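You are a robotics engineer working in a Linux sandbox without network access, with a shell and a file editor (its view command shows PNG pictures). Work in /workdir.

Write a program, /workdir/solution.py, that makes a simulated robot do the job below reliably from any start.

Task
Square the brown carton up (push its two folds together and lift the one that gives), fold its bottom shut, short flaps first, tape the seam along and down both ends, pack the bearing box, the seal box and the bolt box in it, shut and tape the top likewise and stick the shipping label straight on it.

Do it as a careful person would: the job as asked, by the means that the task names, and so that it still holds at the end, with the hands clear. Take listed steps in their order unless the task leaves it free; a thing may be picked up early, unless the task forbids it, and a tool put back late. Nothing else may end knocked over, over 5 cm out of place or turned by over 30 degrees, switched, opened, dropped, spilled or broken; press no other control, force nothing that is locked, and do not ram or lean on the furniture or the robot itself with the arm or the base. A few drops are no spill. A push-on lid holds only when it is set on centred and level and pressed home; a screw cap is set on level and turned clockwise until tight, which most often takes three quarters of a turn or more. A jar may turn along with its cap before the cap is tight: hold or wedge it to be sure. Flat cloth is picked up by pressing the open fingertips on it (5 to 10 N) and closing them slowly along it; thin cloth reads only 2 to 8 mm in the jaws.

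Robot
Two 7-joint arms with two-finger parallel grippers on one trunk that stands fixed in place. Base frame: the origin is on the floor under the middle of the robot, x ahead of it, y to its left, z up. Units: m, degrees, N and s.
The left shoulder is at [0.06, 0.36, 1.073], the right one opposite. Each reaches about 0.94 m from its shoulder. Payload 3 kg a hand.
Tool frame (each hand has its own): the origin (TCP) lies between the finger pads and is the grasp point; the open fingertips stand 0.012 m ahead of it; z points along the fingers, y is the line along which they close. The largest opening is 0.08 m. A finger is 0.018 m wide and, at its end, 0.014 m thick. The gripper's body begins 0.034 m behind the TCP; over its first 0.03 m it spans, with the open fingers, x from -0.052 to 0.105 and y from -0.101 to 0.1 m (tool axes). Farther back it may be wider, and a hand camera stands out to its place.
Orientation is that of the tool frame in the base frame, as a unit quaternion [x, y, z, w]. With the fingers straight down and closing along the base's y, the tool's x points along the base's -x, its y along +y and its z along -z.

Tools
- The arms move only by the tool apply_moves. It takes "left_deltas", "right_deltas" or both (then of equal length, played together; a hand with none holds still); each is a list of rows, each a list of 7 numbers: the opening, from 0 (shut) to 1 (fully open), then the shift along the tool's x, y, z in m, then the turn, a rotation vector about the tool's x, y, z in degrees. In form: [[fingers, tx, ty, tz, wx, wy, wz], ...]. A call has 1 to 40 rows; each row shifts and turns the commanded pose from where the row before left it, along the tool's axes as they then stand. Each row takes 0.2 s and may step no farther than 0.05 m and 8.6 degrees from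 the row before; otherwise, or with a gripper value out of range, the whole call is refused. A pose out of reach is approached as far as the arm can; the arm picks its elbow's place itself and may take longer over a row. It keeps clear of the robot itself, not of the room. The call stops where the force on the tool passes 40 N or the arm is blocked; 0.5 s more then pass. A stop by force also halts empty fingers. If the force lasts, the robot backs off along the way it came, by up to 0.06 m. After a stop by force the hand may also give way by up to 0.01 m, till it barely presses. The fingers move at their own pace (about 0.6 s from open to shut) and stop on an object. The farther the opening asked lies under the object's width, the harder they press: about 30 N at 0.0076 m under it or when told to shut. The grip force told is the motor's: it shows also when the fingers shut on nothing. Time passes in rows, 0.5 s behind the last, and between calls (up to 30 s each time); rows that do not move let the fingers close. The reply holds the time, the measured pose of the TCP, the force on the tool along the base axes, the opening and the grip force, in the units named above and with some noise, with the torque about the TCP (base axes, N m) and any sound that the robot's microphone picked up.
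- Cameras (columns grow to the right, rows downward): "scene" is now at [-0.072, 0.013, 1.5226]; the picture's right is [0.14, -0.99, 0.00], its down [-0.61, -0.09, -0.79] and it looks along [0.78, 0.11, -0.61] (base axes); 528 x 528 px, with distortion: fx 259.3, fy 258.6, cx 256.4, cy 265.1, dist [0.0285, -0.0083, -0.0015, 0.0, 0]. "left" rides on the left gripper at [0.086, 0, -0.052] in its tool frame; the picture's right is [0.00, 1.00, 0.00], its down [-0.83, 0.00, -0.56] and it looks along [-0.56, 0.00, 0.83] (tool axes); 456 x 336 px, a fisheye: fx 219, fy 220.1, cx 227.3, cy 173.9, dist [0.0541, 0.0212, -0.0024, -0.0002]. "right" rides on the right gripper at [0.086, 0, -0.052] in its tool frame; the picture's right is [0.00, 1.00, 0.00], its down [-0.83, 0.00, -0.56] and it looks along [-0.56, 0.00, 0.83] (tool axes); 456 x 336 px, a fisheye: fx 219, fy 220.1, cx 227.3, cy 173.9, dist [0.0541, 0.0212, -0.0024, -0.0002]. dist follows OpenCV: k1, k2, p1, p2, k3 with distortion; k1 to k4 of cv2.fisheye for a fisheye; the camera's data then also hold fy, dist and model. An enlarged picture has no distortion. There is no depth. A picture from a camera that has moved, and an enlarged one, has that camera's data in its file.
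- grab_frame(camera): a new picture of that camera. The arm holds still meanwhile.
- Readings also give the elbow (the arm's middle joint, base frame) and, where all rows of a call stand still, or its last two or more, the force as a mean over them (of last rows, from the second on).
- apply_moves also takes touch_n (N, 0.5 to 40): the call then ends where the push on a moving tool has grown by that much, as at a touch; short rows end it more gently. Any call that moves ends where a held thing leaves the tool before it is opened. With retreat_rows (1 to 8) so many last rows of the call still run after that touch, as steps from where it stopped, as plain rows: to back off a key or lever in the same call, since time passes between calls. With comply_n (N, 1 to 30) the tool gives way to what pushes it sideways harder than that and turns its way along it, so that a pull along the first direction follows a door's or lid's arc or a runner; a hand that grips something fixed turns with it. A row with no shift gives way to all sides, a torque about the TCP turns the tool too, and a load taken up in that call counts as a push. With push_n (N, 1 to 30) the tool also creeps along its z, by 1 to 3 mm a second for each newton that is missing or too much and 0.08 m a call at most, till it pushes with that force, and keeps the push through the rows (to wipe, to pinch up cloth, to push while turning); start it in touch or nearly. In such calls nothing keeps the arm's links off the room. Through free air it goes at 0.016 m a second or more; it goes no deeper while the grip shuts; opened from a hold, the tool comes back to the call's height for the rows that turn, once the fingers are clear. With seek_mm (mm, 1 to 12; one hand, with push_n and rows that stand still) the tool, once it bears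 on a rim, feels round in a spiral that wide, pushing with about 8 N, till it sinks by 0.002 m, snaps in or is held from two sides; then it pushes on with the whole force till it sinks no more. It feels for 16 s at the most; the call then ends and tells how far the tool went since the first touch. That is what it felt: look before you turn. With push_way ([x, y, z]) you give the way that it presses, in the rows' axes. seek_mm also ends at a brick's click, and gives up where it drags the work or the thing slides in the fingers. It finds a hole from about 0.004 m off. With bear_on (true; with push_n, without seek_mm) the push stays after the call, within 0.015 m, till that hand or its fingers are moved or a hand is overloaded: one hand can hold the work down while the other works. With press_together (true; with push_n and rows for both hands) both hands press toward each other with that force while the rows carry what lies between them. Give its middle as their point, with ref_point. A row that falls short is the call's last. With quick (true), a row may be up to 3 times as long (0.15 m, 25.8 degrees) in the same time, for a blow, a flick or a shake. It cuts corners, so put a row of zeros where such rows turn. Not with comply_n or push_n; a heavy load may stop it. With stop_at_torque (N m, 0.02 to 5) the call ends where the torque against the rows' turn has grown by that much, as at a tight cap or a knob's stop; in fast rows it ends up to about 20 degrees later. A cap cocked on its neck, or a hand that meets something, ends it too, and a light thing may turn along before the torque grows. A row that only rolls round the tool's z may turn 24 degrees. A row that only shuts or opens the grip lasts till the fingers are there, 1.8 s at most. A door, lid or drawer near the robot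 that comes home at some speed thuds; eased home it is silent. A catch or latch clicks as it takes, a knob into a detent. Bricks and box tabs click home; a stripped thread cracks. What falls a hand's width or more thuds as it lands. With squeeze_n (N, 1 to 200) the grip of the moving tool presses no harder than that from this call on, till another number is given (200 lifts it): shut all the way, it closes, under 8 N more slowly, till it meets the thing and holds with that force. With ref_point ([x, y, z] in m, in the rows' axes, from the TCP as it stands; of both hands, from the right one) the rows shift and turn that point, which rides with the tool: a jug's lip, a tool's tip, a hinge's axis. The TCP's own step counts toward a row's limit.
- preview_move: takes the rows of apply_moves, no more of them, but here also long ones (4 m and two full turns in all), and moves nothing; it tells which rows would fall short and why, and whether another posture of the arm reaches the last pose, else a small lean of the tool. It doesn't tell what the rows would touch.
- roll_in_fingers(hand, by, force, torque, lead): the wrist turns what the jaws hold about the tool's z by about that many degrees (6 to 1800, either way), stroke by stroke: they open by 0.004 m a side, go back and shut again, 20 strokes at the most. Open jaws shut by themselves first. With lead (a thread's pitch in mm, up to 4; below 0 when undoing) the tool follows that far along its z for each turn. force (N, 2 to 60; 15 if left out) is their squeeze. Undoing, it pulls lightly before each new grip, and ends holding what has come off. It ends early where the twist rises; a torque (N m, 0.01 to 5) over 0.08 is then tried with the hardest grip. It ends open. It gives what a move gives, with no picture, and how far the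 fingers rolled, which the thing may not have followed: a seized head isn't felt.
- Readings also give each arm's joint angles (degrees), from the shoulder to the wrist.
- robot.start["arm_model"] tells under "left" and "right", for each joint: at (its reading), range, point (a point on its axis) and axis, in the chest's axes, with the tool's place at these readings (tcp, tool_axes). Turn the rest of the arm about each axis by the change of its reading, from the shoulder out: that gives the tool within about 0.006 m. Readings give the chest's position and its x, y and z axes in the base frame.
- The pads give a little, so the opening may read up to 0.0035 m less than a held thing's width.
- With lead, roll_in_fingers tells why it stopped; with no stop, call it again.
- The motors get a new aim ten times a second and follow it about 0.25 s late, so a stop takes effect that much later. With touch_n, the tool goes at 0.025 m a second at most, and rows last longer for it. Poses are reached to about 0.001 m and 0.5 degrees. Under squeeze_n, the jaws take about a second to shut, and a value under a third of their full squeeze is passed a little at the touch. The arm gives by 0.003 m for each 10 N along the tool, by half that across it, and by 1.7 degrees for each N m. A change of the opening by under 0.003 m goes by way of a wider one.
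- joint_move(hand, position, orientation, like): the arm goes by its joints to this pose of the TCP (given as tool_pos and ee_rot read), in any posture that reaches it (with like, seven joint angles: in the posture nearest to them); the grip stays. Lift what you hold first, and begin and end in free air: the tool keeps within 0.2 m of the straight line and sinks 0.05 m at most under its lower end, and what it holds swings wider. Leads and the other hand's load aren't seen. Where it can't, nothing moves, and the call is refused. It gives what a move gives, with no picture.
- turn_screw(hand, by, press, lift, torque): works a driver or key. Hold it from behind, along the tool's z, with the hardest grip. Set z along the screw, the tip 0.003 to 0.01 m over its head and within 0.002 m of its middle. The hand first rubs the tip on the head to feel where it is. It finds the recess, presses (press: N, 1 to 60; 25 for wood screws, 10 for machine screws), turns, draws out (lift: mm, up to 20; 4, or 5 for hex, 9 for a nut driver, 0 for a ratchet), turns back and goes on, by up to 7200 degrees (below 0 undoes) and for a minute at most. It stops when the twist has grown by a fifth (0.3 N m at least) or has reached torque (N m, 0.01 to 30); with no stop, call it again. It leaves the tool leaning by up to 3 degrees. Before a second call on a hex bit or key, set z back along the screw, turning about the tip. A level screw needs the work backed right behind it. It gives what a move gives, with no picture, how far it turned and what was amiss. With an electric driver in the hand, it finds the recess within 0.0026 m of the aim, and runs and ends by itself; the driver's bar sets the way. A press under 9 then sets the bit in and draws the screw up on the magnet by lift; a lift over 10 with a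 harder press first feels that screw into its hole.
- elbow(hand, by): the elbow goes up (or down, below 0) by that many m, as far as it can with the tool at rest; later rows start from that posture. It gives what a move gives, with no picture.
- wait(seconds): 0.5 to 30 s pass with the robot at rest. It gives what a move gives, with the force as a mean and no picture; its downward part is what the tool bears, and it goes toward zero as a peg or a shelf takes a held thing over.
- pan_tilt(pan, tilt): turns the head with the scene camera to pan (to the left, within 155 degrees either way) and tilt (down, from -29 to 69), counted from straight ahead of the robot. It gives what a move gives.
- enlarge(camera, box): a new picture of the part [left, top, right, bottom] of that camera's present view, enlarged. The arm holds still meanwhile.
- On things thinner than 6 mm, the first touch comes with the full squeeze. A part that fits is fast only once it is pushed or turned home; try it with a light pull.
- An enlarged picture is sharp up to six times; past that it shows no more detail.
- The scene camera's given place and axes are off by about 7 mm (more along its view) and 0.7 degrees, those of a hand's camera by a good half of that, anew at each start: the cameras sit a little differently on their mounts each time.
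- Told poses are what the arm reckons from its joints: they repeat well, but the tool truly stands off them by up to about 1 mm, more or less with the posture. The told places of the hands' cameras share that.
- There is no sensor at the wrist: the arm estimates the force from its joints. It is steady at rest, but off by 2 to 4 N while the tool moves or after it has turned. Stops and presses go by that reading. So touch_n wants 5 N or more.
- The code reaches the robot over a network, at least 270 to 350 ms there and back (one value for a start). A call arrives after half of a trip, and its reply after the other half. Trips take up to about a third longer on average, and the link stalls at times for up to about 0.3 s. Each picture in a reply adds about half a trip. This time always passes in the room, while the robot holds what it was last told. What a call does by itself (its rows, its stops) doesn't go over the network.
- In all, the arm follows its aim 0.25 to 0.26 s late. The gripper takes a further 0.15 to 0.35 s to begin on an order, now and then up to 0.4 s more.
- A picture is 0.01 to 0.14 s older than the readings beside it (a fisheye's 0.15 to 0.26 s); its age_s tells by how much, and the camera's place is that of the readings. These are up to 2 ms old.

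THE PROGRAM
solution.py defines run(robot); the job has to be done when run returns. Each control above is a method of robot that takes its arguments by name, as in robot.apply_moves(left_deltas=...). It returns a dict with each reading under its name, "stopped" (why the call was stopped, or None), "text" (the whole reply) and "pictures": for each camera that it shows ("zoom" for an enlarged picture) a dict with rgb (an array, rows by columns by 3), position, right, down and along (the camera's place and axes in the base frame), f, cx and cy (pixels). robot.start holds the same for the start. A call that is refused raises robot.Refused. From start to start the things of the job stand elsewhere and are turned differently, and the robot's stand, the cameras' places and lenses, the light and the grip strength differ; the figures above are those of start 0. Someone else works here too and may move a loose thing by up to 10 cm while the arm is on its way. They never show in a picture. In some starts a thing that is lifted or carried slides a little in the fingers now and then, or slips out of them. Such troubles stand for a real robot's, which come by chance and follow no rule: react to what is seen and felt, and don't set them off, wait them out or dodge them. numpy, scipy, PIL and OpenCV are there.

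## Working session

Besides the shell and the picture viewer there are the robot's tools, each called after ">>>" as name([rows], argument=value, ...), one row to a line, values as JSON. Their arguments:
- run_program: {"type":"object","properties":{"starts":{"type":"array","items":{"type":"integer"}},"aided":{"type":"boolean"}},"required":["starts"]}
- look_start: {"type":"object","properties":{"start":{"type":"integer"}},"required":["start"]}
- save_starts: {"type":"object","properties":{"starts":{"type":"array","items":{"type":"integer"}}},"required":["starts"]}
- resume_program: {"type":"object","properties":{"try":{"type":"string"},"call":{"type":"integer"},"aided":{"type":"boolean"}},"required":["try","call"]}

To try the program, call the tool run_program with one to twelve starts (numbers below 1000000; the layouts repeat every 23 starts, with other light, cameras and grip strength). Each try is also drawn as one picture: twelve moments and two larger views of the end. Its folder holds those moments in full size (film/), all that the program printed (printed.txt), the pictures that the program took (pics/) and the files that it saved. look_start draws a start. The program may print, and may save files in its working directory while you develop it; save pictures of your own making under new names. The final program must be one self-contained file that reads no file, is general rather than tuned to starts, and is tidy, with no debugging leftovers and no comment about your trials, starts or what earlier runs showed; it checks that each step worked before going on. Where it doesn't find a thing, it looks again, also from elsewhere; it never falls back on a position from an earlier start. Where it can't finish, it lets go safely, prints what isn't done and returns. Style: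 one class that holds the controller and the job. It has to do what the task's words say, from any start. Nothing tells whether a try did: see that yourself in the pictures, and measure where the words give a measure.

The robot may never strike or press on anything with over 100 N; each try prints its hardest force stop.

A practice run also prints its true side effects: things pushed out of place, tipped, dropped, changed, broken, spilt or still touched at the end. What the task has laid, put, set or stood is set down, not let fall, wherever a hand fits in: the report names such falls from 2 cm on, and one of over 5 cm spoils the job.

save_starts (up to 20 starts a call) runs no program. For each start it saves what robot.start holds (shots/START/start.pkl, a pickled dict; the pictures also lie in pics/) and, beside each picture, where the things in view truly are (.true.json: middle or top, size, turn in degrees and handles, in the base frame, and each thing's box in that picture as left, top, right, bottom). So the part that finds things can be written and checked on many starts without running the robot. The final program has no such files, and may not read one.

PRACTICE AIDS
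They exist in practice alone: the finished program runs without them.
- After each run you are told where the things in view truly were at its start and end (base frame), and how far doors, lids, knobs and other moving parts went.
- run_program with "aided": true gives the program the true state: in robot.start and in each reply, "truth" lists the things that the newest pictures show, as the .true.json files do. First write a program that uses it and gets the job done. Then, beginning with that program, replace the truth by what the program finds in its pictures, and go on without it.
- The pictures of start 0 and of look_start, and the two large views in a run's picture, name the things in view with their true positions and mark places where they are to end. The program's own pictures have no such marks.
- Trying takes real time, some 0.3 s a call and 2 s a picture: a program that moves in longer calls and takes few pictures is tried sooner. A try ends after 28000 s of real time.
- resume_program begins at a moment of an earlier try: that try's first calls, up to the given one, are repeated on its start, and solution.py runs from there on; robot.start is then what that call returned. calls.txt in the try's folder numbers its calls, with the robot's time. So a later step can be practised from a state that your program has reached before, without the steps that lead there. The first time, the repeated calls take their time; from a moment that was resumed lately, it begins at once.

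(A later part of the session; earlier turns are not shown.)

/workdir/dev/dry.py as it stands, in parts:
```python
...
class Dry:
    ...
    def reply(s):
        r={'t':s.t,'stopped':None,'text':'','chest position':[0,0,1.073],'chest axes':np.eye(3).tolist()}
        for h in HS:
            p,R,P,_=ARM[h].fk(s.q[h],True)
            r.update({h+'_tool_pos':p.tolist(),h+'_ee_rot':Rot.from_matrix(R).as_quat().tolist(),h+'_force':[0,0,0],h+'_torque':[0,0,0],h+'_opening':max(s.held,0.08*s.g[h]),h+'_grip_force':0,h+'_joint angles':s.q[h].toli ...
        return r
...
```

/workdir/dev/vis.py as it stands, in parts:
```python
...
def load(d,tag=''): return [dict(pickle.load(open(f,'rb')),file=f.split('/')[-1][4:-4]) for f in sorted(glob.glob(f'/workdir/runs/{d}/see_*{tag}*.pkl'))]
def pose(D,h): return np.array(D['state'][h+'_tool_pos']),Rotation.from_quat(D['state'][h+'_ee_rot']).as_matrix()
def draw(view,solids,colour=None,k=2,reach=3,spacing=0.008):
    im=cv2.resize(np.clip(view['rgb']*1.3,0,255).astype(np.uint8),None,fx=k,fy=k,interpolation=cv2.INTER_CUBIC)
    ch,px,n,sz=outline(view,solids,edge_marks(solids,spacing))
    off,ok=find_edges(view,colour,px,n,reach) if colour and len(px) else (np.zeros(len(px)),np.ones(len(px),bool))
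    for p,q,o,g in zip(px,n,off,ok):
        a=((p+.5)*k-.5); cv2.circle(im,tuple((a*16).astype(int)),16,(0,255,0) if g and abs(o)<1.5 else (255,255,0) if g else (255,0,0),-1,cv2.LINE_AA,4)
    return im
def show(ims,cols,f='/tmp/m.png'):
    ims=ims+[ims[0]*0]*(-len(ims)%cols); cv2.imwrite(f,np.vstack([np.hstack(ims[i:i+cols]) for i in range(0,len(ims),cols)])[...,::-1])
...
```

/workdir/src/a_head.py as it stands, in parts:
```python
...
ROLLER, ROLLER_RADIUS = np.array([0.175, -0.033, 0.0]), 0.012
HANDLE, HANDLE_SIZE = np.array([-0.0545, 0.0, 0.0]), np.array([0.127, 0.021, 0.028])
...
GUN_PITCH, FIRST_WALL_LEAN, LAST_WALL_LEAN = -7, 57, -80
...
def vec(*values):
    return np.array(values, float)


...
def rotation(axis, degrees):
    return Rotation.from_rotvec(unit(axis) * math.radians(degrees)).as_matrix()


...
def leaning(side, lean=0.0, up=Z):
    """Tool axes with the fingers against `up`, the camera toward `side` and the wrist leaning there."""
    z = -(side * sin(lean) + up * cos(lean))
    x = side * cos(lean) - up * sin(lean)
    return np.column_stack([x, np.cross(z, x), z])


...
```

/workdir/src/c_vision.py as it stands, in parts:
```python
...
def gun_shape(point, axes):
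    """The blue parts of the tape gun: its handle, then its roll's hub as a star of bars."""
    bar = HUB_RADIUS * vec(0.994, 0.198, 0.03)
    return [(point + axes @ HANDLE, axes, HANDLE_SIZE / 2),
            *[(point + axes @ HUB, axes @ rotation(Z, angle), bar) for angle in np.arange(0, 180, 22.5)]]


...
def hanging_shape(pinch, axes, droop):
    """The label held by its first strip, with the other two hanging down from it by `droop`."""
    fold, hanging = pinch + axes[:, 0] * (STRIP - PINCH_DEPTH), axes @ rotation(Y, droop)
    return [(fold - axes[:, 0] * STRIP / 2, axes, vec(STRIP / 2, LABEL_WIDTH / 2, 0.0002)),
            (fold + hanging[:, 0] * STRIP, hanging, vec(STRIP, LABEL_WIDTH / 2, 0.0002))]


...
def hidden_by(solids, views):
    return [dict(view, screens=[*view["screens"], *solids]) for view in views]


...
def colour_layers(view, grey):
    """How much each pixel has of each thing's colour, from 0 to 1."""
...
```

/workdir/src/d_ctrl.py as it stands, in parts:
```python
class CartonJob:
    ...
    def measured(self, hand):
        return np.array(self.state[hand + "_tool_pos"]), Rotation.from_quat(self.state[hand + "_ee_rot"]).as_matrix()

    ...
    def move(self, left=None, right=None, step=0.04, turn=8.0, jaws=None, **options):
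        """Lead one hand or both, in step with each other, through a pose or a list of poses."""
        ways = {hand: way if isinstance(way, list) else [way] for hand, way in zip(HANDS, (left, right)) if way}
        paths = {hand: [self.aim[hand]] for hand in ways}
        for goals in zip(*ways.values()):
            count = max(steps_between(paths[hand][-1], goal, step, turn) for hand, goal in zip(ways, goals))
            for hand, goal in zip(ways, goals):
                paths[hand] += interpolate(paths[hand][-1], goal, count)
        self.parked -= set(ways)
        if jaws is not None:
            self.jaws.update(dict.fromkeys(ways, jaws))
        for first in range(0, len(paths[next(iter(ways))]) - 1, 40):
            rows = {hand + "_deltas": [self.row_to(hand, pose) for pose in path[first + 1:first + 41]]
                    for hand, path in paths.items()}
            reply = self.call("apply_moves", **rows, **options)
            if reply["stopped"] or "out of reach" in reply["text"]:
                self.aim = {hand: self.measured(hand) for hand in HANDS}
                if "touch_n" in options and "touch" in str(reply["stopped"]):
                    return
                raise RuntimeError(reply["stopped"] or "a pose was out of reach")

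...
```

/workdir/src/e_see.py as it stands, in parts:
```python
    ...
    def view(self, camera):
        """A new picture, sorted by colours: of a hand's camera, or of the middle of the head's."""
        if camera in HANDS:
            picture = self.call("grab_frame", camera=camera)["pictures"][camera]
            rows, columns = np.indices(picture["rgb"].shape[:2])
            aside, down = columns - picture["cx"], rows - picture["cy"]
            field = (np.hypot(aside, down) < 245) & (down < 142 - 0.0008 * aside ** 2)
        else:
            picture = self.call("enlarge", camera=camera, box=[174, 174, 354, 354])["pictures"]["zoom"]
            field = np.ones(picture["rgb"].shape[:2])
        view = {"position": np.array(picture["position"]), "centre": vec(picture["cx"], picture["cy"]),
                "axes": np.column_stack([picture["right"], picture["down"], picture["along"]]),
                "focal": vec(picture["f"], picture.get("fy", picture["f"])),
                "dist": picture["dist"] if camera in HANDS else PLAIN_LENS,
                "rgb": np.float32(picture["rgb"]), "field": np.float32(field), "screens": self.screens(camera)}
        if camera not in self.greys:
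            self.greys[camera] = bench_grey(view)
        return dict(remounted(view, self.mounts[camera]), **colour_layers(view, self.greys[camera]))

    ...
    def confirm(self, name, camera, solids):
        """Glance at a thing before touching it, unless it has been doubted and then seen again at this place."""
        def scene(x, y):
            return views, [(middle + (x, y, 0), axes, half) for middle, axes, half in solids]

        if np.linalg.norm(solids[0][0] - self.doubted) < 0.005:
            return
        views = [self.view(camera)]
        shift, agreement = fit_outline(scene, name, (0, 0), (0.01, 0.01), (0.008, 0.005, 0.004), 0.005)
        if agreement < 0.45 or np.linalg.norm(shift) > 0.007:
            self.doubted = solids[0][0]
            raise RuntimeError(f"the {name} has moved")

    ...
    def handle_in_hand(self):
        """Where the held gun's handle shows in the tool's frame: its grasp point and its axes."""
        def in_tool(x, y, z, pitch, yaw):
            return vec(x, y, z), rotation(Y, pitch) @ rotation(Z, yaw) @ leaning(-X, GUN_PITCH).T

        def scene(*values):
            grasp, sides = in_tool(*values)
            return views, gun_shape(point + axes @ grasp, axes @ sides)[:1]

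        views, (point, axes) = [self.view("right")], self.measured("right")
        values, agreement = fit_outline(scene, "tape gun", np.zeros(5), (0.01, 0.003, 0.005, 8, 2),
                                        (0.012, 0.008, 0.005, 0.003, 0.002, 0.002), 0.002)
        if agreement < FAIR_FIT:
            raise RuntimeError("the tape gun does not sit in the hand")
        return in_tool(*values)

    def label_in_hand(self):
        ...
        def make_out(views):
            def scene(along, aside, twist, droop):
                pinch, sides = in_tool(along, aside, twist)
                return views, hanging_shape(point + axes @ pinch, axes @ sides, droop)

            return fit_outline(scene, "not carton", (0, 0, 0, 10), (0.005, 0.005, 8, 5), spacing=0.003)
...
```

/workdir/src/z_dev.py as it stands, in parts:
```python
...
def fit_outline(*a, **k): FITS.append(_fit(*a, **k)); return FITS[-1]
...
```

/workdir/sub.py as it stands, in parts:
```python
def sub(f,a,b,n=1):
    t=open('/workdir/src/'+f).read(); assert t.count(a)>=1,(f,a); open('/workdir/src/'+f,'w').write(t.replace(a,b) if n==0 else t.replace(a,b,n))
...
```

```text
put_gun_back:1255    marg L41(j2) R10(j5) q4 72/92 q6 72/19 ely 0.37 gap 154 err 0 | [-16,58,57,72,-11,72,-91] [-22,49,25,92,-26,52,4] hh inf
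== 4 turning the carton upright t=312.19999999999277
== 5 spreading the top flaps t=351.499999999991
park:744             marg L56(j4) R59(j4) q4 118/111 q6 56/47 ely 0.33 gap 13 err 0 | [13,-1,13,118,6,56,-37] [26,13,4,111,-1,57,-59] hh 77
== 6 spreading the top flaps t=374.89999999999003
slide:1105           marg L56(j4) R59(j4) q4 118/111 q6 56/43 ely 0.33 gap 13 err 0 | [13,-1,13,118,6,56,-37] [17,22,13,115,-7,43,-55] hh inf
spread_flaps:1190    marg L67(j2) R63(j4) q4 98/108 q6 41/39 ely 0.27 gap 7 err 0 | [22,32,8,101,13,41,-71] [7,26,15,111,12,39,-79] hh 34
spread_flaps:1191    marg L66(j4) R58(j4) q4 101/111 q6 36/35 ely 0.28 gap 7 err 0 | [16,32,9,108,16,36,-79] [1,27,14,116,14,35,-87] hh inf
== 7 packing the bearing box t=397.6999999999891
    plan left [-47  30  64 111 -56  73 -52] margin 19 cpu 0.2
pack_box:1418        marg L55(j2) R51(j4) q4 112/123 q6 66/67 ely 0.47 gap 476 err 0 | [-38,44,51,112,-70,66,-41] [-6,-7,2,123,8,67,-115] hh inf
pack_box:1420        marg L47(j2) R51(j4) q4 109/123 q6 63/67 ely 0.47 gap 510 err 0 | [-34,52,46,109,-76,63,-37] [-6,-7,2,123,8,67,-115] hh inf
pack_box:1421        marg L47(j2) R51(j4) q4 109/123 q6 63/67 ely 0.47 gap 528 err 0 | [-34,52,46,109,-76,63,-37] [-6,-7,2,123,8,67,-115] hh inf
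pack_box:1424        marg L48(j2) R51(j4) q4 109/123 q6 63/67 ely 0.47 gap 523 err 0 | [-35,49,47,110,-74,64,-38] [-6,-7,2,123,8,67,-115] hh inf
pack_box:1425        marg L39(j2) R51(j4) q4 54/123 q6 65/67 ely 0.47 gap 105 err 0 | [16,60,52,54,-58,104,-35] [-6,-7,2,123,8,67,-115] hh inf
== 8 packing the seal box t=423.49999999998795
    plan left [ 11  20   7 106 -31  65 -59] margin 25 cpu 0.2
== 9 packing the bolt box t=447.4999999999869
    plan left [  -6   64   36   55  -43   41 -163] margin 16 cpu 0.1
drag_box:1385        marg L19(j2) R51(j4) q4 44/123 q6 33/67 ely 0.33 gap 473 err 0 | [-2,80,32,44,-46,33,-164] [-6,-7,2,123,8,67,-115] hh inf
drag_box:1386        marg L16(j2) R51(j4) q4 41/123 q6 33/67 ely 0.35 gap 445 err 0 | [-7,70,36,59,-39,61,-165] [-6,-7,2,123,8,67,-115] hh inf
    plan left [-10  71  75  50 -79 100 -57] margin 11 cpu 0.2
pack_box:1418        marg L18(j2) R51(j4) q4 53/123 q6 89/67 ely 0.35 gap 369 err 0 | [-12,81,70,55,-83,89,-52] [-6,-7,2,123,8,67,-115] hh inf
pack_box:1420        marg L12(j2) R51(j4) q4 51/123 q6 84/67 ely 0.35 gap 402 err 0 | [-10,87,67,51,-86,84,-52] [-6,-7,2,123,8,67,-115] hh inf
pack_box:1421        marg L12(j2) R51(j4) q4 51/123 q6 84/67 ely 0.34 gap 422 err 0 | [-10,87,67,51,-86,84,-52] [-6,-7,2,123,8,67,-115] hh inf
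pack_box:1424        marg L13(j2) R51(j4) q4 52/123 q6 85/67 ely 0.34 gap 415 err 0 | [-11,85,68,53,-85,86,-52] [-6,-7,2,123,8,67,-115] hh inf
pack_box:1425        marg L17(j2) R51(j4) q4 50/123 q6 88/67 ely 0.35 gap 141 err 0 | [0,69,78,65,-74,103,-28] [-6,-7,2,123,8,67,-115] hh inf
pack_box:1428        marg L19(j2) R51(j4) q4 68/123 q6 91/67 ely 0.28 gap 176 err 0 | [0,80,71,68,-80,91,-25] [-6,-7,2,123,8,67,-115] hh inf
pack_box:1429        marg L19(j2) R51(j4) q4 68/123 q6 91/67 ely 0.28 gap 183 err 0 | [0,80,71,68,-80,91,-25] [-6,-7,2,123,8,67,-115] hh inf
== 10 raising the long top flaps t=483.1999999999854
== 11 folding the short top flaps t=491.899999999985
== 12 shutting and taping the top t=531.0999999999854
      HANDS fold_long_flap:1161 15
      HANDS fold_long_flap:1162 20
fold_long_flap:1162  marg L49(j2) R51(j2) q4 77/111 q6 60/51 ely 0.28 gap 14 err 0 | [6,45,36,77,-27,66,-75] [67,48,-53,111,102,51,-109] hh 81
      HANDS fold_long_flap:1170 21
      HANDS fold_long_flap:1172 14
fold_long_flap:1172  marg L47(j6) R51(j2) q4 116/111 q6 14/51 ely 0.28 gap 3 err 0 | [23,31,11,116,-27,14,26] [67,48,-53,111,102,51,-109] hh 14
      HANDS fold_long_flap:1173 19
fold_long_flap:1173  marg L47(j6) R53(j2) q4 116/113 q6 14/51 ely 0.26 gap 7 err 0 | [23,31,11,116,-27,14,26] [69,39,-61,117,94,53,-109] hh 49
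    plan right [-13  29  14  89  -9  70  -6] margin 17 cpu 0.3
tape_seam:1288       marg L47(j6) R18(j7) q4 116/51 q6 14/44 ely 0.26 gap 198 err 0 | [23,31,11,116,-27,14,26] [-16,81,39,51,82,48,101] hh inf
pto:4                marg L47(j6) R19(j7) q4 116/52 q6 14/46 ely 0.26 gap 208 err 0 | [23,31,11,116,-27,14,26] [-20,77,41,60,84,46,96] hh inf
      HANDS tape_seam:1294 15
      HANDS tape_seam:1296 18
tape_seam:1301       marg L31(j2) R17(j5) q4 76/138 q6 59/54 ely 0.37 gap 93 err 0 | [-13,68,55,76,-17,59,-91] [-12,36,52,142,147,65,-96] hh inf
pto:4                marg L31(j2) R17(j5) q4 76/142 q6 59/65 ely 0.37 gap 170 err 0 | [-13,68,55,76,-17,59,-91] [-13,36,51,142,145,65,-95] hh inf
tape_seam:1304       marg L31(j2) R19(j5) q4 76/139 q6 59/65 ely 0.37 gap 170 err 0 | [-13,68,55,76,-17,59,-91] [-10,43,46,139,142,67,-98] hh inf
put_gun_back:1255    marg L35(j2) R14(j5) q4 74/92 q6 66/48 ely 0.38 gap 153 err 0 | [-16,64,57,74,-16,66,-92] [-15,47,16,92,-17,50,-1] hh inf
== 13 sticking the label on t=729.9000000000165
    plan left [-21  23  16 114 -99   0   1] margin 24 cpu 0.2
    plan left [ 39  26 -30 114  99   1   7] margin 20 cpu 0.2
take_label:1465      marg L24(j5) R51(j4) q4 105/123 q6 1/67 ely 0.46 gap 572 err 0 | [-29,43,29,105,-140,13,32] [-6,-7,2,123,8,67,-115] hh inf
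take_label:1467      marg L25(j5) R51(j4) q4 96/123 q6 9/67 ely 0.46 gap 580 err 0 | [-24,47,24,96,-132,9,24] [-6,-7,2,123,8,67,-115] hh inf
      HANDS stick_label:1488 21
      HANDS stick_label:1489 13
stick_label:1489     marg L39(j5) R43(j2) q4 104/60 q6 10/72 ely 0.32 gap 10 err 0 | [-1,40,30,104,-125,10,17] [9,55,17,68,10,72,-123] hh 19
== 14 end t=797.6000000000262
```

```bash
cd /workdir; ./build.py --quiet; cat res.sh lg.sh last.sh
```

```text
#!/bin/bash
# res.sh N [pattern]: short account of the last N runs
for d in $(ls -d /workdir/runs/*/ | sort -V | tail -${1:-1}); do echo "#### $d"; grep -E "${2:-FAIL|TEXT|PEEK end|== 17}" $d/log.txt | grep -v -E "heard: (rip|snap)(, rip)*'\]" | cut -c1-${3:-200} | head -${4:-12}; grep -E "^==" $d/log.txt | tail -1; head -8 $d/printed.txt | tr '\n' ';' | cut -c1-400; echo; done
#!/bin/bash
cd $(/workdir/last.sh $2); cat log.txt | cut -c1-${1:-220}; tail -5 printed.txt | grep -i -B3 -A3 error
#!/bin/bash
ls -d /workdir/runs/*/ | sort -V | tail -${1:-1} | head -1
```

>>> run_program(starts=[9], aided=true)

```text
start 9: the program ran to its end; ended at 1325 s after 583 calls; force stops 0; side effects: none; picture: runs/061_start9/film.png
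truly, at the start (base frame, m): bearing box middle [0.65, 0.34, 0.752], turned -93.0 degrees; brown carton inside top [0.685, 0.06, 0.818], turned -90.0 degrees; seal box middle [0.66, 0.24, 0.75], turned -86.0 degrees; bolt box middle [0.91, 0.175, 0.757], turned -93.0 degrees; shipping label middle [0.815, 0.335, 0.815], turned -90.0 degrees; brown carton back bottom flap middle [0.641, -0.09, 0.751], turned to 0.0 degrees (shut 90.0, open 0.0); brown carton right bottom flap middle [0.645, -0.12, 0.744], turned to -0.0 degrees (shut 90.0, open 0.0); brown carton front bottom flap middle [0.641, 0.06, 0.742], turned to 0.0 degrees (shut 90.0, open 0.0); brown carton left bottom flap middle [0.645, 0.09, 0.748], turned to 0.0 degrees (shut 90.0, open 0.0); brown carton back wall middle [0.73, -0.09, 0.751], turned to 178.0 degrees (shut 90.0, open 0.0); brown carton left wall middle [0.73, 0.09, 0.748], turned to 2.0 degrees (shut 90.0, open 0.0); brown carton back top flap middle [0.819, -0.09, 0.751], turned to 0.0 degrees (shut 90.0, open 0.0); brown carton front top flap middle [0.819, 0.06, 0.742], turned to 0.0 degrees (shut 90.0, open 0.0); brown carton left top flap middle [0.815, 0.09, 0.748], turned to 0.0 degrees (shut 90.0, open 0.0); blue tape gun middle [0.754, -0.356, 0.769], turned 10.0 degrees
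truly, at the end (base frame, m): brown carton middle [0.624, -0.131, 0.793], turned 150.0 degrees; shipping label middle [0.676, -0.033, 0.845], turned -120.0 degrees; brown carton left top flap middle [0.719, -0.099, 0.839], turned to 89.8 degrees (shut 90.0, open 0.0); brown carton front top flap middle [0.644, -0.098, 0.843], turned to 90.1 degrees (shut 90.0, open 0.0); brown carton right top flap middle [0.602, -0.027, 0.839], turned to 89.8 degrees (shut 90.0, open 0.0); brown carton back top flap middle [0.678, -0.028, 0.843], turned to 90.1 degrees (shut 90.0, open 0.0); brown carton left wall middle [0.753, -0.117, 0.792], turned to 87.7 degrees (shut 90.0, open 0.0); brown carton right wall middle [0.568, -0.009, 0.792], turned to 87.7 degrees (shut 90.0, open 0.0); brown carton back wall middle [0.697, 0.005, 0.792], turned to 92.3 degrees (shut 90.0, open 0.0); blue tape gun middle [0.751, -0.355, 0.769], turned 11.0 degrees
truly, parts that move: brown carton back bottom flap turns from 90 (shut) to 0 (open) degrees: 0 at the start, -0.1 to 90.3 on the way, 89.9 at the end; brown carton right bottom flap turns from 90 (shut) to 0 (open) degrees: -0 at the start, -0 to 109.5 on the way, 89.7 at the end; brown carton front bottom flap turns from 90 (shut) to 0 (open) degrees: 0 at the start, 0 to 90.4 on the way, 89.9 at the end; brown carton left bottom flap turns from 90 (shut) to 0 (open) degrees: 0 at the start, 0 to 108.8 on the way, 89.7 at the end; brown carton back wall turns from 90 (shut) to 0 (open) degrees: 178 at the start, 45 to 178 on the way, 92.3 at the end; brown carton left wall turns from 90 (shut) to 0 (open) degrees: 2 at the start, 2 to 135 on the way, 87.7 at the end; brown carton back top flap turns from 90 (shut) to 0 (open) degrees: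 0 at the start, -78.5 to 90.3 on the way, 90.1 at the end; brown carton front top flap turns from 90 (shut) to 0 (open) degrees: 0 at the start, -78.6 to 90.4 on the way, 90.1 at the end
Setback in packing the bearing box: stopped in row 8 (left hand): the force on the tool changed by as much as was asked; the commanded pose now lies on the row's line, as far along as the tool got
Setback in packing the seal box: stopped in row 8 (left hand): the force on the tool changed by as much as was asked; the commanded pose now lies on the row's line, as far along as the tool got
Setback in packing the seal box: stopped in row 8 (left hand): the force on the tool changed by as much as was asked; the commanded pose now lies on the row's line, as far along as the tool got
```

```bash
cd /workdir; grep -E "^==|SEE|CONF|CAL|HANDLE|COVER|LABEL|SETBACK" runs/061_start9/log.txt | tr -s ' ' | sed 's/\. / /g; s/\.\]/]/g; s/-0 /0 /g; s/\[ /[/g' | cut -c1-150 | awk '/COVER|CONF /{printf "%s |",$0; next}{print}' | sed 's/COVER //g; s/CONF [0-9]* //g; s/carton //g'
```

```text
== 0 calibrating the cameras t=0.0
 SEE! 0 [731 -9 0 2] a0.78 err [2 6 0 0] cpu 0.6
 CAL a0.98 [-1 -0.6 1.7 -0.4 -0.3 0.2] [-1 -5 1.7 0.1 0.5 -0.1] [-4 -0.8 3.9 0 -0.5 0 ]
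== 1 setting the up t=25.3
 SEE 1 [730 -15 0 2] a0.96 err [1 0 0 0] cpu 0.6
 [-1 -0] a0.97 | SEE 3 [662 -58 0 3] a0.91 err [1 1 0 1] cpu 0.6
 [-2 0] a0.97 | SEE 5 [662 -60 0 85] a0.83 err [1 -1 -1 0] cpu 1.1
 [0 1] a0.83 | SEE 7 [662 -53 0 90] a0.81 err [1 -1 -1 0] cpu 1.3
 [1 -0] a0.91 | SEE 9 [661 -60 0 91 2 0 0 0] a0.89 err [1 0 0 1 2 0 0 -0] cpu 1.2
== 2 folding the short bottom flaps t=160.3
 [-1 -1] a0.84 | SEE 11 [662 -60 0 90 1 0 60 66] a0.83 err [1 -1 0 0 1 0 -4 0] cpu 1.2
== 3 shutting and taping the bottom t=200.8
 tape 0.125 | [0 -0] a0.89 | SEE 13 [663 -63 59 92 1 -1 60 69] a0.84 err [2 -1 -1 2 1 -1 -5 4] cpu 1.3
 [-1 0] a0.93 | SEE 15 [662 -64 60 92 91 93 90 93] a0.77 err [0 1 -1 2 1 3 0 3] cpu 1.7
 SEE 16 tape gun [724 -379 10] a0.99 err [0 0 0] cpu 0.2
 tape gun [0 0] a1.00 | HANDLE 18 [-0.9 -0.2 1.7 -1.1 0.3] a1.00 [59.6 -0.1 6.9] [-33.4 17.5 -4.4]
 HANDLE 19 [-1.6 -1.2 3.4 0.1 0.3] a1.00 [59.8 0.4 6.4] [-32.7 17.1 -4.4]
 SEE 20 [663 -67 60 91 86 87 90 91] a0.79 err [2 0 -1 1 -4 -3 0 1] cpu 1.2
 tape 1.000 | tape 1.000 | tape 1.000 |== 4 turning the upright t=445.1
 [-2 -1] a0.89 | SEE 22 [660 -60 89 88 1 0 1 3] a0.94 err [0 0 0 -2 1 0 1 3] cpu 1.2
== 5 spreading the top flaps t=503.7
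 [-2 -0] a0.80 | SEE 24 [661 -60 0 88 3 0 2 1] a0.96 err [1 -1 0 -2 2 0 1 1] cpu 1.1
 [-3 1] a0.87 | SEE 26 [661 -59 -1 88 2 0 -37 -36] a0.91 err [1 0 0 -2 2 0 0 1] cpu 1.3
== 6 spreading the top flaps t=550.0
 [-2 -0] a0.97 | SEE 28 [649 -52 90 88 2 0 -37 -35] a0.93 err [1 0 0 -2 0 0 0 2] cpu 1.3
 [-4 -0] a0.79 | SEE 30 [649 -52 90 88 -37 -37 -36 -35] a0.92 err [1 0 0 -2 2 1 1 2] cpu 1.2
== 7 packing the bearing box t=593.7
 bearing box 0.000 | SEE 31 label [816 335 0] a1.00 err [1 0 -0] cpu 0.1
 SEE 32 bearing box [652 340 86] a0.88 err [2 0 -1] cpu 0.1
 SEE 33 seal box [662 241 94] a0.88 err [2 1 0] cpu 0.1
 SEE 34 bolt box [909 176 87] a0.93 err [-1 1 0] cpu 0.2
 bearing box [0 0] a0.62 | [-5 -1] a0.79 |SETBACK RuntimeError("stopped in row 8 (left hand): the force on the tool changed by as much as was asked; the commanded pose now lies on the row's li
 SEE 37 [649 -52 90 88 -37 -38 -36 -35] a0.91 err [1 0 0 -2 2 1 1 2] cpu 1.1
 bearing box 0.000 | SEE 38 label [816 335 0] a1.00 err [1 0 -0] cpu 0.1
 SEE 39 bearing box [654 340 86] a0.82 err [2 -1 -0] cpu 0.1
 SEE 40 seal box [662 241 94] a0.89 err [2 1 0] cpu 0.1
 SEE 41 bolt box [909 176 87] a0.86 err [-1 1 -0] cpu 0.1
 bearing box [0 1] a0.69 | CONF! 43 [-5 -1] a0.80
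 SEE 44 [649 -53 90 88 -36 -38 -36 -35] a0.92 err [1 0 0 -2 2 0 1 1] cpu 1.2
 bearing box 0.040 |== 8 packing the seal box t=695.9
 seal box 0.000 | SEE 45 label [816 335 0] a1.00 err [1 0 -0] cpu 0.1
 SEE 46 seal box [662 241 94] a0.93 err [2 1 -0] cpu 0.1
 SEE 47 bolt box [909 176 87] a0.86 err [-1 1 0] cpu 0.1
 seal box [0 -1] a0.96 | [-5 -1] a0.81 |SETBACK RuntimeError("stopped in row 8 (left hand): the force on the tool changed by as much as was asked; the commanded pose now lies on the row's li
 SEE 50 [649 -53 90 88 -36 -38 -36 -35] a0.91 err [1 0 0 -2 2 1 1 2] cpu 1.3
 seal box 0.000 | SEE 51 label [816 335 0] a1.00 err [1 0 -0] cpu 0.1
 SEE 52 seal box [664 241 94] a0.98 err [1 0 -0] cpu 0.2
 SEE 53 bolt box [909 176 87] a0.88 err [-1 1 0] cpu 0.1
 seal box [1 -1] a0.98 | [-5 -1] a0.79 |SETBACK RuntimeError("stopped in row 8 (left hand): the force on the tool changed by as much as was asked; the commanded pose now lies on the row's li
 SEE 56 [649 -53 90 88 -36 -38 -36 -35] a0.90 err [1 0 0 -2 2 1 1 2] cpu 1.3
 seal box 0.000 | SEE 57 label [816 335 0] a1.00 err [1 0 -0] cpu 0.1
 SEE 58 seal box [665 241 94] a0.98 err [2 1 0] cpu 0.2
 SEE 59 bolt box [909 176 88] a0.91 err [-1 1 1] cpu 0.1
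 seal box [1 -0] a0.98 | [-5 -1] a0.80 | SEE 62 [649 -53 90 88 -36 -38 -36 -35] a0.91 err [1 0 0 -2 2 1 1 2] cpu 1.4
 seal box 0.047 |== 9 packing the bolt box t=841.2
 bolt box 0.000 | SEE 63 label [816 335 0] a1.00 err [1 0 -0] cpu 0.1
 SEE 64 bolt box [909 176 87] a0.86 err [-1 1 -0] cpu 0.1
 bolt box [-1 -3] a0.83 | SEE 66 label [815 335 0] a1.00 err [0 0 -0] cpu 0.1
 SEE 67 bolt box [812 195 74] a0.94 err [0 1 0] cpu 0.1
 bolt box [2 -2] a0.75 | [-5 -1] a0.88 | SEE 70 [650 -53 90 88 -36 -38 -36 -35] a0.92 err [2 0 0 -2 2 0 1 1] cpu 1.2
 bolt box 0.094 |== 10 raising the long top flaps t=910.6
 [-3 -1] a0.88 | SEE 72 [649 -53 90 88 -16 -14 -37 -35] a0.93 err [1 0 0 -2 0 1 0 2] cpu 1.3
== 11 folding the short top flaps t=931.7
 [-3 0] a0.86 | SEE 74 [661 -58 0 88 -16 -14 -36 -36] a0.91 err [1 0 0 -2 1 1 1 1] cpu 1.2
 [-3 -0] a0.98 | SEE 76 [661 -59 1 88 -16 -14 69 69] a0.92 err [1 0 -1 -2 1 1 5 4] cpu 0.9
== 12 shutting and taping the top t=994.0
 tape 0.300 | [-3 0] a0.98 | SEE 78 [662 -61 59 87 -15 -16 75 73] a0.89 err [1 0 -1 -3 0 0 11 8] cpu 1.0
 [-3 0] a0.93 | SEE 80 [661 -62 59 87 90 93 90 91] a0.99 err [1 0 0 -3 0 3 0 1] cpu 0.6
 SEE 81 tape gun [722 -378 11] a0.95 err [0 0 0] cpu 0.2
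 tape gun [0 0] a1.00 | HANDLE 83 [-1 -0.1 1.9 -1.3 0.7] a1.00 [59.8 1 7.4] [-33.4 17.4 -3.8]
 HANDLE 84 [-1.7 -1.2 3.5 0.2 0.2] a1.00 [59.5 0.1 7 ] [-32.9 17.4 -4.2]
 SEE 85 [660 -63 59 87 88 87 90 90] a0.93 err [-1 0 -1 -3 -2 -4 0 0] cpu 1.2
 tape 1.000 | tape 1.000 | tape 1.000 |== 13 sticking the label on t=1235.1
 LABEL False (array([0.6782, -0.0329, -30.683 ]), 0.0) [0.815, 0.335, 0.815] -90.0 0 (array([0.7272, -0.062 , 0.8471]), np.float64(-30.682998796195065
 SEE 86 label [816 335 0] a0.98 err [1 0 -0] cpu 0.1
 label [1 -2] a1.00 | SEE! 88 held label [0 4 -1 12] a0.54 err None cpu 0.0
 SEE! 89 held label [0 2 -1 12] a0.65 err None cpu 0.0
 SEE 90 [661 -63 59 87 88 87 90 90] a0.82 err [0 1 -1 -3 -2 -3 0 0] cpu 1.2
 LABEL True (array([0.6777, -0.034 , -30.6173]), np.float64(0.9973118279569892)) [0.676, -0.033, 0.845] -120.0 0 (array([0.7283, -0.062 , 0.8471]), np
== 14 end t=1323.5
```

```bash
cd /workdir/runs/061_start9; ls -l --time-style=full-iso see_* state_* | awk '{print substr($7,1,8),$9}' | sort | awk 'NR%6==1' | tr '\n' ';'; ls -l --time-style=full-iso film.png calls.txt | awk '{print $7,$9}'; ls pics | wc -l; du -sh .; cd ../057_start9;  ls -l --time-style=full-iso state_* film.png | awk '{print substr($7,1,8),$9}' | sort | tr '\n' ';'; uptime; df -h /workdir | tail -1
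```

```text
12:45:48 state_0_0.0.pkl;12:47:23 see_004_confcarton.pkl;12:49:00 state_2_160.3.pkl;12:50:05 see_014_confcarton.pkl;12:57:29 see_020_carton.pkl;12:59:22 see_024_carton.pkl;13:00:29 see_029_confcarton.pkl;13:01:04 see_034_boltbox.pkl;13:02:18 see_040_sealbox.pkl;13:03:12 see_045_label.pkl;13:04:13 see_051_label.pkl;13:05:24 see_057_label.pkl;13:06:15 state_9_841.2.pkl;13:07:02 see_068_confboltbox.pkl;13:08:10 state_11_931.7.pkl;13:09:47 see_077_confcarton.pkl;13:12:22 see_083_held.pkl;13:17:30 see_088_heldlabel.pkl;00:00:00.000000000 calls.txt
00:00:00.000000000 film.png
258
95M	.
00:00:00 film.png;09:53:37 state_8_417.1.pkl;09:54:26 state_9_502.5.pkl;09:54:47 state_10_540.0.pkl;09:55:08 state_11_575.7.pkl;09:55:41 state_12_633.8.pkl;09:55:52 state_13_654.3.pkl;09:56:29 state_14_713.4.pkl;09:57:18 state_15_785.8.pkl;09:59:53 state_16_929.5.pkl;10:01:07 state_17_1020.6.pkl; 13:20:55 up  7:18,  0 users,  load average: 0.07, 0.05, 0.06
/dev/vda        252G  2.1G   80G   3% /
```

View /workdir/runs/061_start9/film.png

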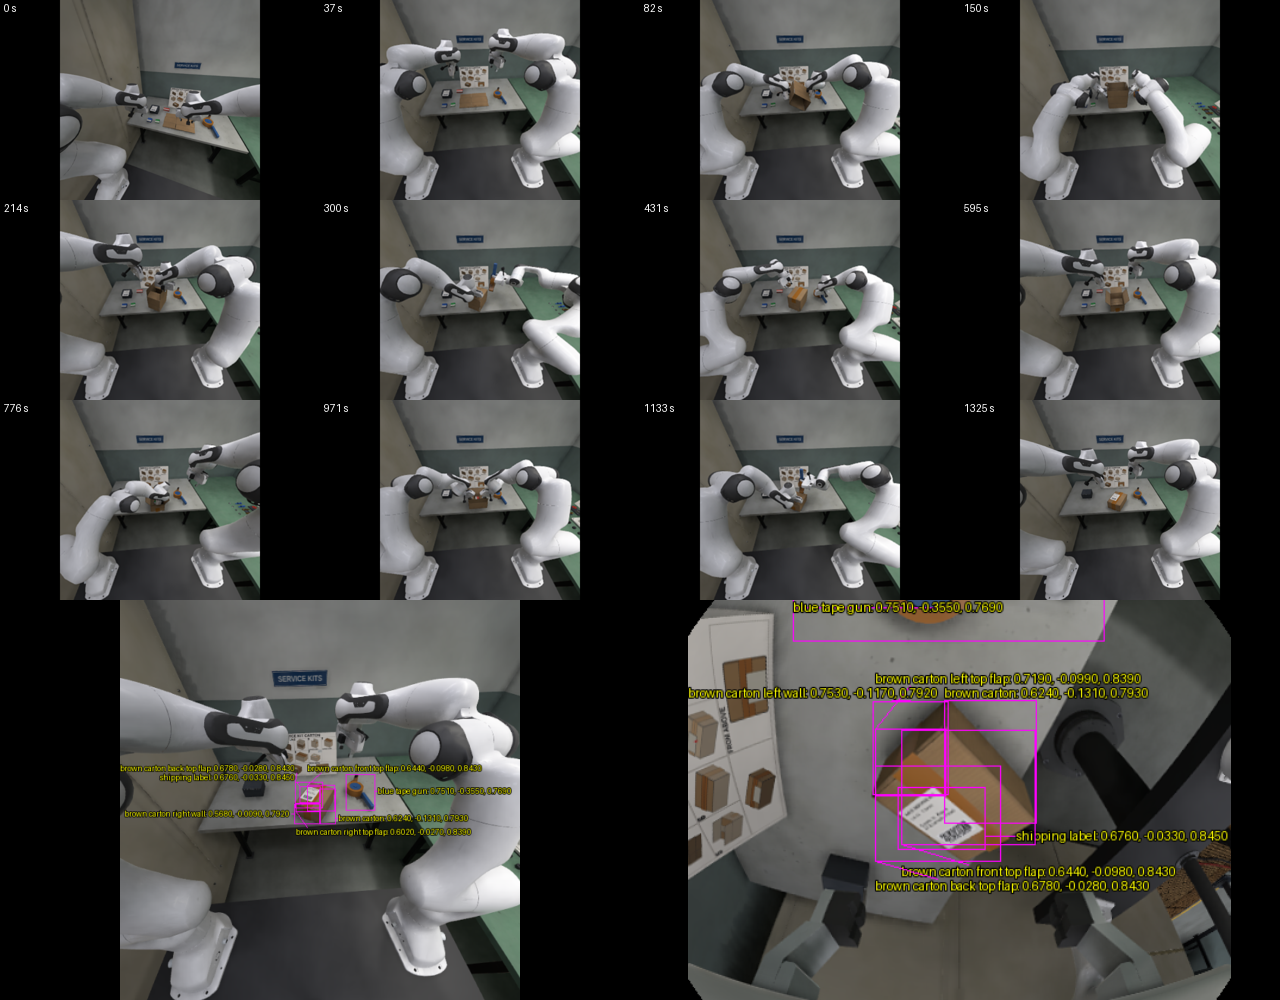

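```bash
cd /workdir/runs; for d in 056_start9 058_start0 058_start1 058_start2 058_start3 060_start0 060_start1 060_start2 060_start3 060_start9; do echo $d $(ls -l --time-style=full-iso $d/state_* | awk '{print substr($7,1,8),$9}' | sort | sed -n '1p;$p' | tr '\n' ' '); done; ls -l --time-style=full-iso 061_start9/state_* | awk '{print substr($7,1,8),$9}' | sort | tr '\n' ';'; grep -c . 061_start9/calls.txt; awk '{print $3}' 061_start9/calls.txt | sort | uniq -c
```

```text
056_start9 09:34:35 056_start9/state_0_0.0.pkl 09:41:48 056_start9/state_8_417.1.pkl
058_start0 10:21:19 058_start0/state_0_0.0.pkl 10:24:48 058_start0/state_6_227.3.pkl
058_start1 10:21:20 058_start1/state_0_0.0.pkl 10:38:11 058_start1/state_17_1027.3.pkl
058_start2 10:21:18 058_start2/state_0_0.0.pkl 10:38:05 058_start2/state_17_1009.4.pkl
058_start3 10:21:18 058_start3/state_0_0.0.pkl 10:31:44 058_start3/state_11_589.4.pkl
060_start0 12:12:57 060_start0/state_0_0.0.pkl 12:13:15 060_start0/state_1_20.7.pkl
060_start1 12:12:58 060_start1/state_0_0.0.pkl 12:13:16 060_start1/state_1_22.6.pkl
060_start2 12:13:13 060_start2/state_0_0.0.pkl 12:13:29 060_start2/state_1_20.8.pkl
060_start3 12:12:56 060_start3/state_0_0.0.pkl 12:13:14 060_start3/state_1_22.3.pkl
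060_start9 12:12:58 060_start9/state_0_0.0.pkl 12:13:16 060_start9/state_1_22.4.pkl
12:45:48 061_start9/state_0_0.0.pkl;12:46:32 061_start9/state_1_25.3.pkl;12:49:00 061_start9/state_2_160.3.pkl;12:49:35 061_start9/state_3_200.8.pkl;12:57:29 061_start9/state_4_445.1.pkl;12:58:49 061_start9/state_5_503.7.pkl;12:59:53 061_start9/state_6_550.0.pkl;13:00:52 061_start9/state_7_593.7.pkl;13:03:06 061_start9/state_8_695.9.pkl;13:06:15 061_start9/state_9_841.2.pkl;13:07:42 061_start9/state_10_910.6.pkl;13:08:10 061_start9/state_11_931.7.pkl;13:09:41 061_start9/state_12_994.0.pkl;13:17:00 061_start9/state_13_1235.1.pkl;13:19:05 061_start9/state_14_1323.5.pkl;583
    583 s
```

```bash
cd /workdir; cat >> dev/vis.py <<'EOF'
def V2(D):
    out=[]
    for v in D['views']:
        v=dict(v,rgb=np.float32(v['rgb'])); r,c=np.indices(v['rgb'].shape[:2]); a,d=c-v['centre'][0],r-v['centre'][1]
        v['field']=np.float32((np.hypot(a,d)<245)&(d<142-.0008*a*a)) if v['camera']!='scene' else np.ones(r.shape,np.float32)
        out.append(dict(v,**colour_layers(v,v['grey'])))
    return out
def get(d,n): return pickle.load(open(glob.glob(f'/workdir/runs/{d}/see_{n:03d}_*')[0],'rb'))
EOF
cat > /tmp/v10.py <<'EOF'
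exec(open('/workdir/dev/vis.py').read())
ims=[]
for n in(18,19):
    D=get('061_start9',n); v=V2(D)[0]; p,R=pose(D,'right'); x,y,z,pi,ya=D['values']
    ims.append(draw(v,gun_shape(p+R@vec(x,y,z),R@rotation(Y,pi)@rotation(Z,ya)@leaning(-X,GUN_PITCH).T)[:1],'tape gun',k=2,spacing=.002)[:,260:660])
D=get('061_start9',88); v=V2(D)[0]; p,R=pose(D,'left'); hp,ha=D['job']['label_hold']; a,s,t,dr=D['values']
ims.append(cv2.resize(draw(v,hanging_shape(p+R@(hp+ha@vec(a,s,0)),R@ha@rotation(Z,t),dr),'not carton',k=3,spacing=.003)[336:,484:884],(400,672)))
show(ims,3)
EOF
python3 /tmp/v10.py
```

```text
(no output)
```

View /tmp/m.png

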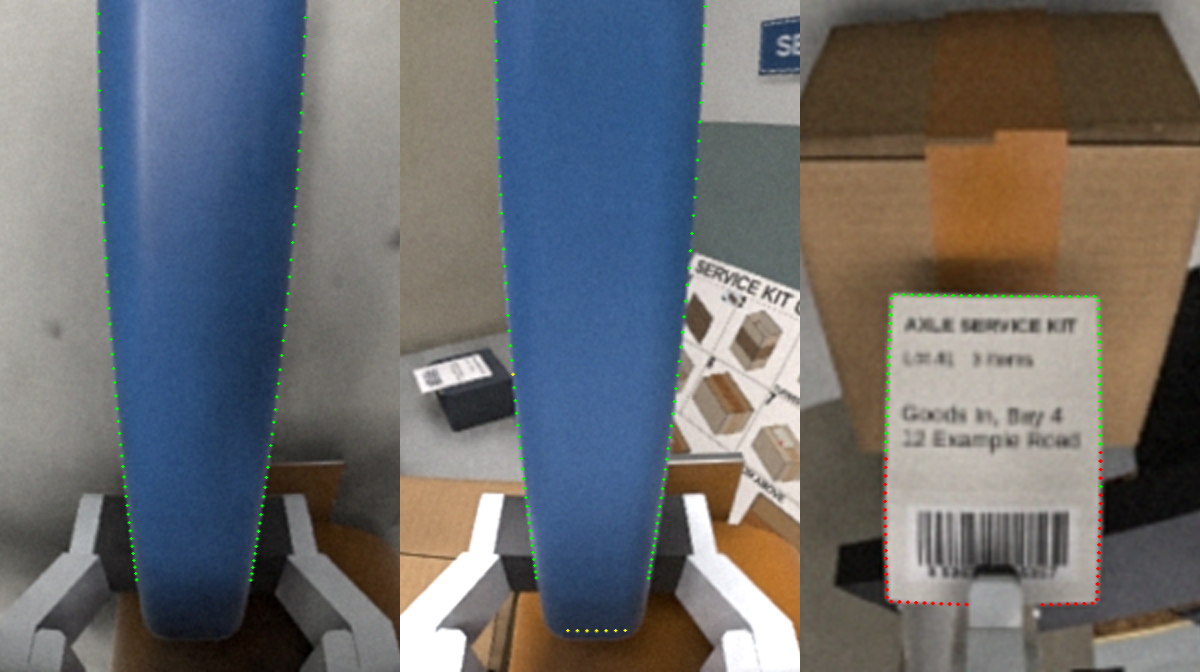

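```bash
cd /workdir; cat > /tmp/e.py <<'EOF'
from sub import *
A,D,E,F,G,H,I='a_head.py d_ctrl.py e_see.py f_carton.py g_tape.py h_pack.py i_label.py'.split()
sub(E,'down < 142 - 0.0008 * aside ** 2','down < 158 - 0.0012 * aside ** 2')
sub('../dev/vis.py','d<142-.0008*a*a','d<158-.0012*a*a',0)
sub(E,'views, (point, axes) = [self.view("right")], self.measured("right")','views, (point, axes) = [dict(self.view("right"), screens=[])], self.measured("right")')
sub(E,'np.linalg.norm(shift) > 0.007','np.linalg.norm(shift) > 0.01')
sub(E,'''                return views, hanging_shape(point + axes @ pinch, axes @ sides, droop)
''','''                (middle, sides, half), hanging = hanging_shape(point + axes @ pinch, axes @ sides, droop)
                return hidden_by([(middle, sides, half + 0.012)], views), [hanging]
''')
sub(D,'"touch" in str(reply["stopped"])','"as much as was asked" in reply["text"]')
EOF
PYTHONPATH=. python3 /tmp/e.py; cat > /tmp/v10.py <<'EOF'
exec(open('/workdir/dev/vis.py').read())
def it(x,y,z,pi,ya): return vec(x,y,z),rotation(Y,pi)@rotation(Z,ya)@leaning(-X,GUN_PITCH).T
for size,shift in((HANDLE_SIZE,0),((.129,.021,.028),.001),((.129,.0205,.026),.001)):
  HANDLE_SIZE=vec(*size); HANDLE=vec(-.0545+shift,0,0); out=[]
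  for n in(18,19,83,84):
    D=get('061_start9',n); v=[dict(V2(D)[0],screens=[])]; p,R=pose(D,'right')
    q,a=fit_outline(lambda *w:(v,gun_shape(p+R@it(*w)[0],R@it(*w)[1])[:1]),'tape gun',np.zeros(5),(0.01,0.003,0.005,8,2),(0.012,0.008,0.005,0.003,0.002,0.002),0.002)
    print((q*vec(1e3,1e3,1e3,1,1)).round(1),round(a,2),((it(*q)[0]+it(*q)[1]@ROLLER)*1e3).round(1))
EOF
python3 /tmp/v10.py
```

```text
[-3.6 -0.3  3.3  0.5  0.4] 0.97 [-177.2  -34.4  -16.6]
[-10.2  -1.4   4.9   2.    0.4] 0.98 [-184.3  -35.5  -10.3]
[-4.7 -0.2  2.9  0.   0.8] 0.98 [-178.   -35.4  -18.3]
[-9.9 -1.3  5.   2.1  0.3] 0.99 [-184.1  -35.2   -9.9]
[-1.5 -0.3  3.6  0.5  0.4] 0.97 [-175.2  -34.4  -16.1]
[-8.7 -1.4  5.3  2.2  0.4] 0.99 [-182.9  -35.5   -9.2]
[-2.6 -0.1  3.2  0.1  0.8] 0.98 [-175.8  -35.4  -17.9]
[-8.  -1.3  5.2  2.1  0.3] 0.99 [-182.2  -35.2   -9.7]
[ 0.6 -0.3  1.9  0.7  0.4] 0.97 [-173.1  -34.4  -17.5]
[-6.4 -1.4  3.5  2.3  0.4] 0.99 [-180.6  -35.6  -10.8]
[-0.6 -0.1  1.5  0.2  0.7] 0.97 [-174.   -35.3  -19.2]
[-6.3 -1.4  3.6  2.4  0.3] 0.99 [-180.6  -35.4  -10.3]
```

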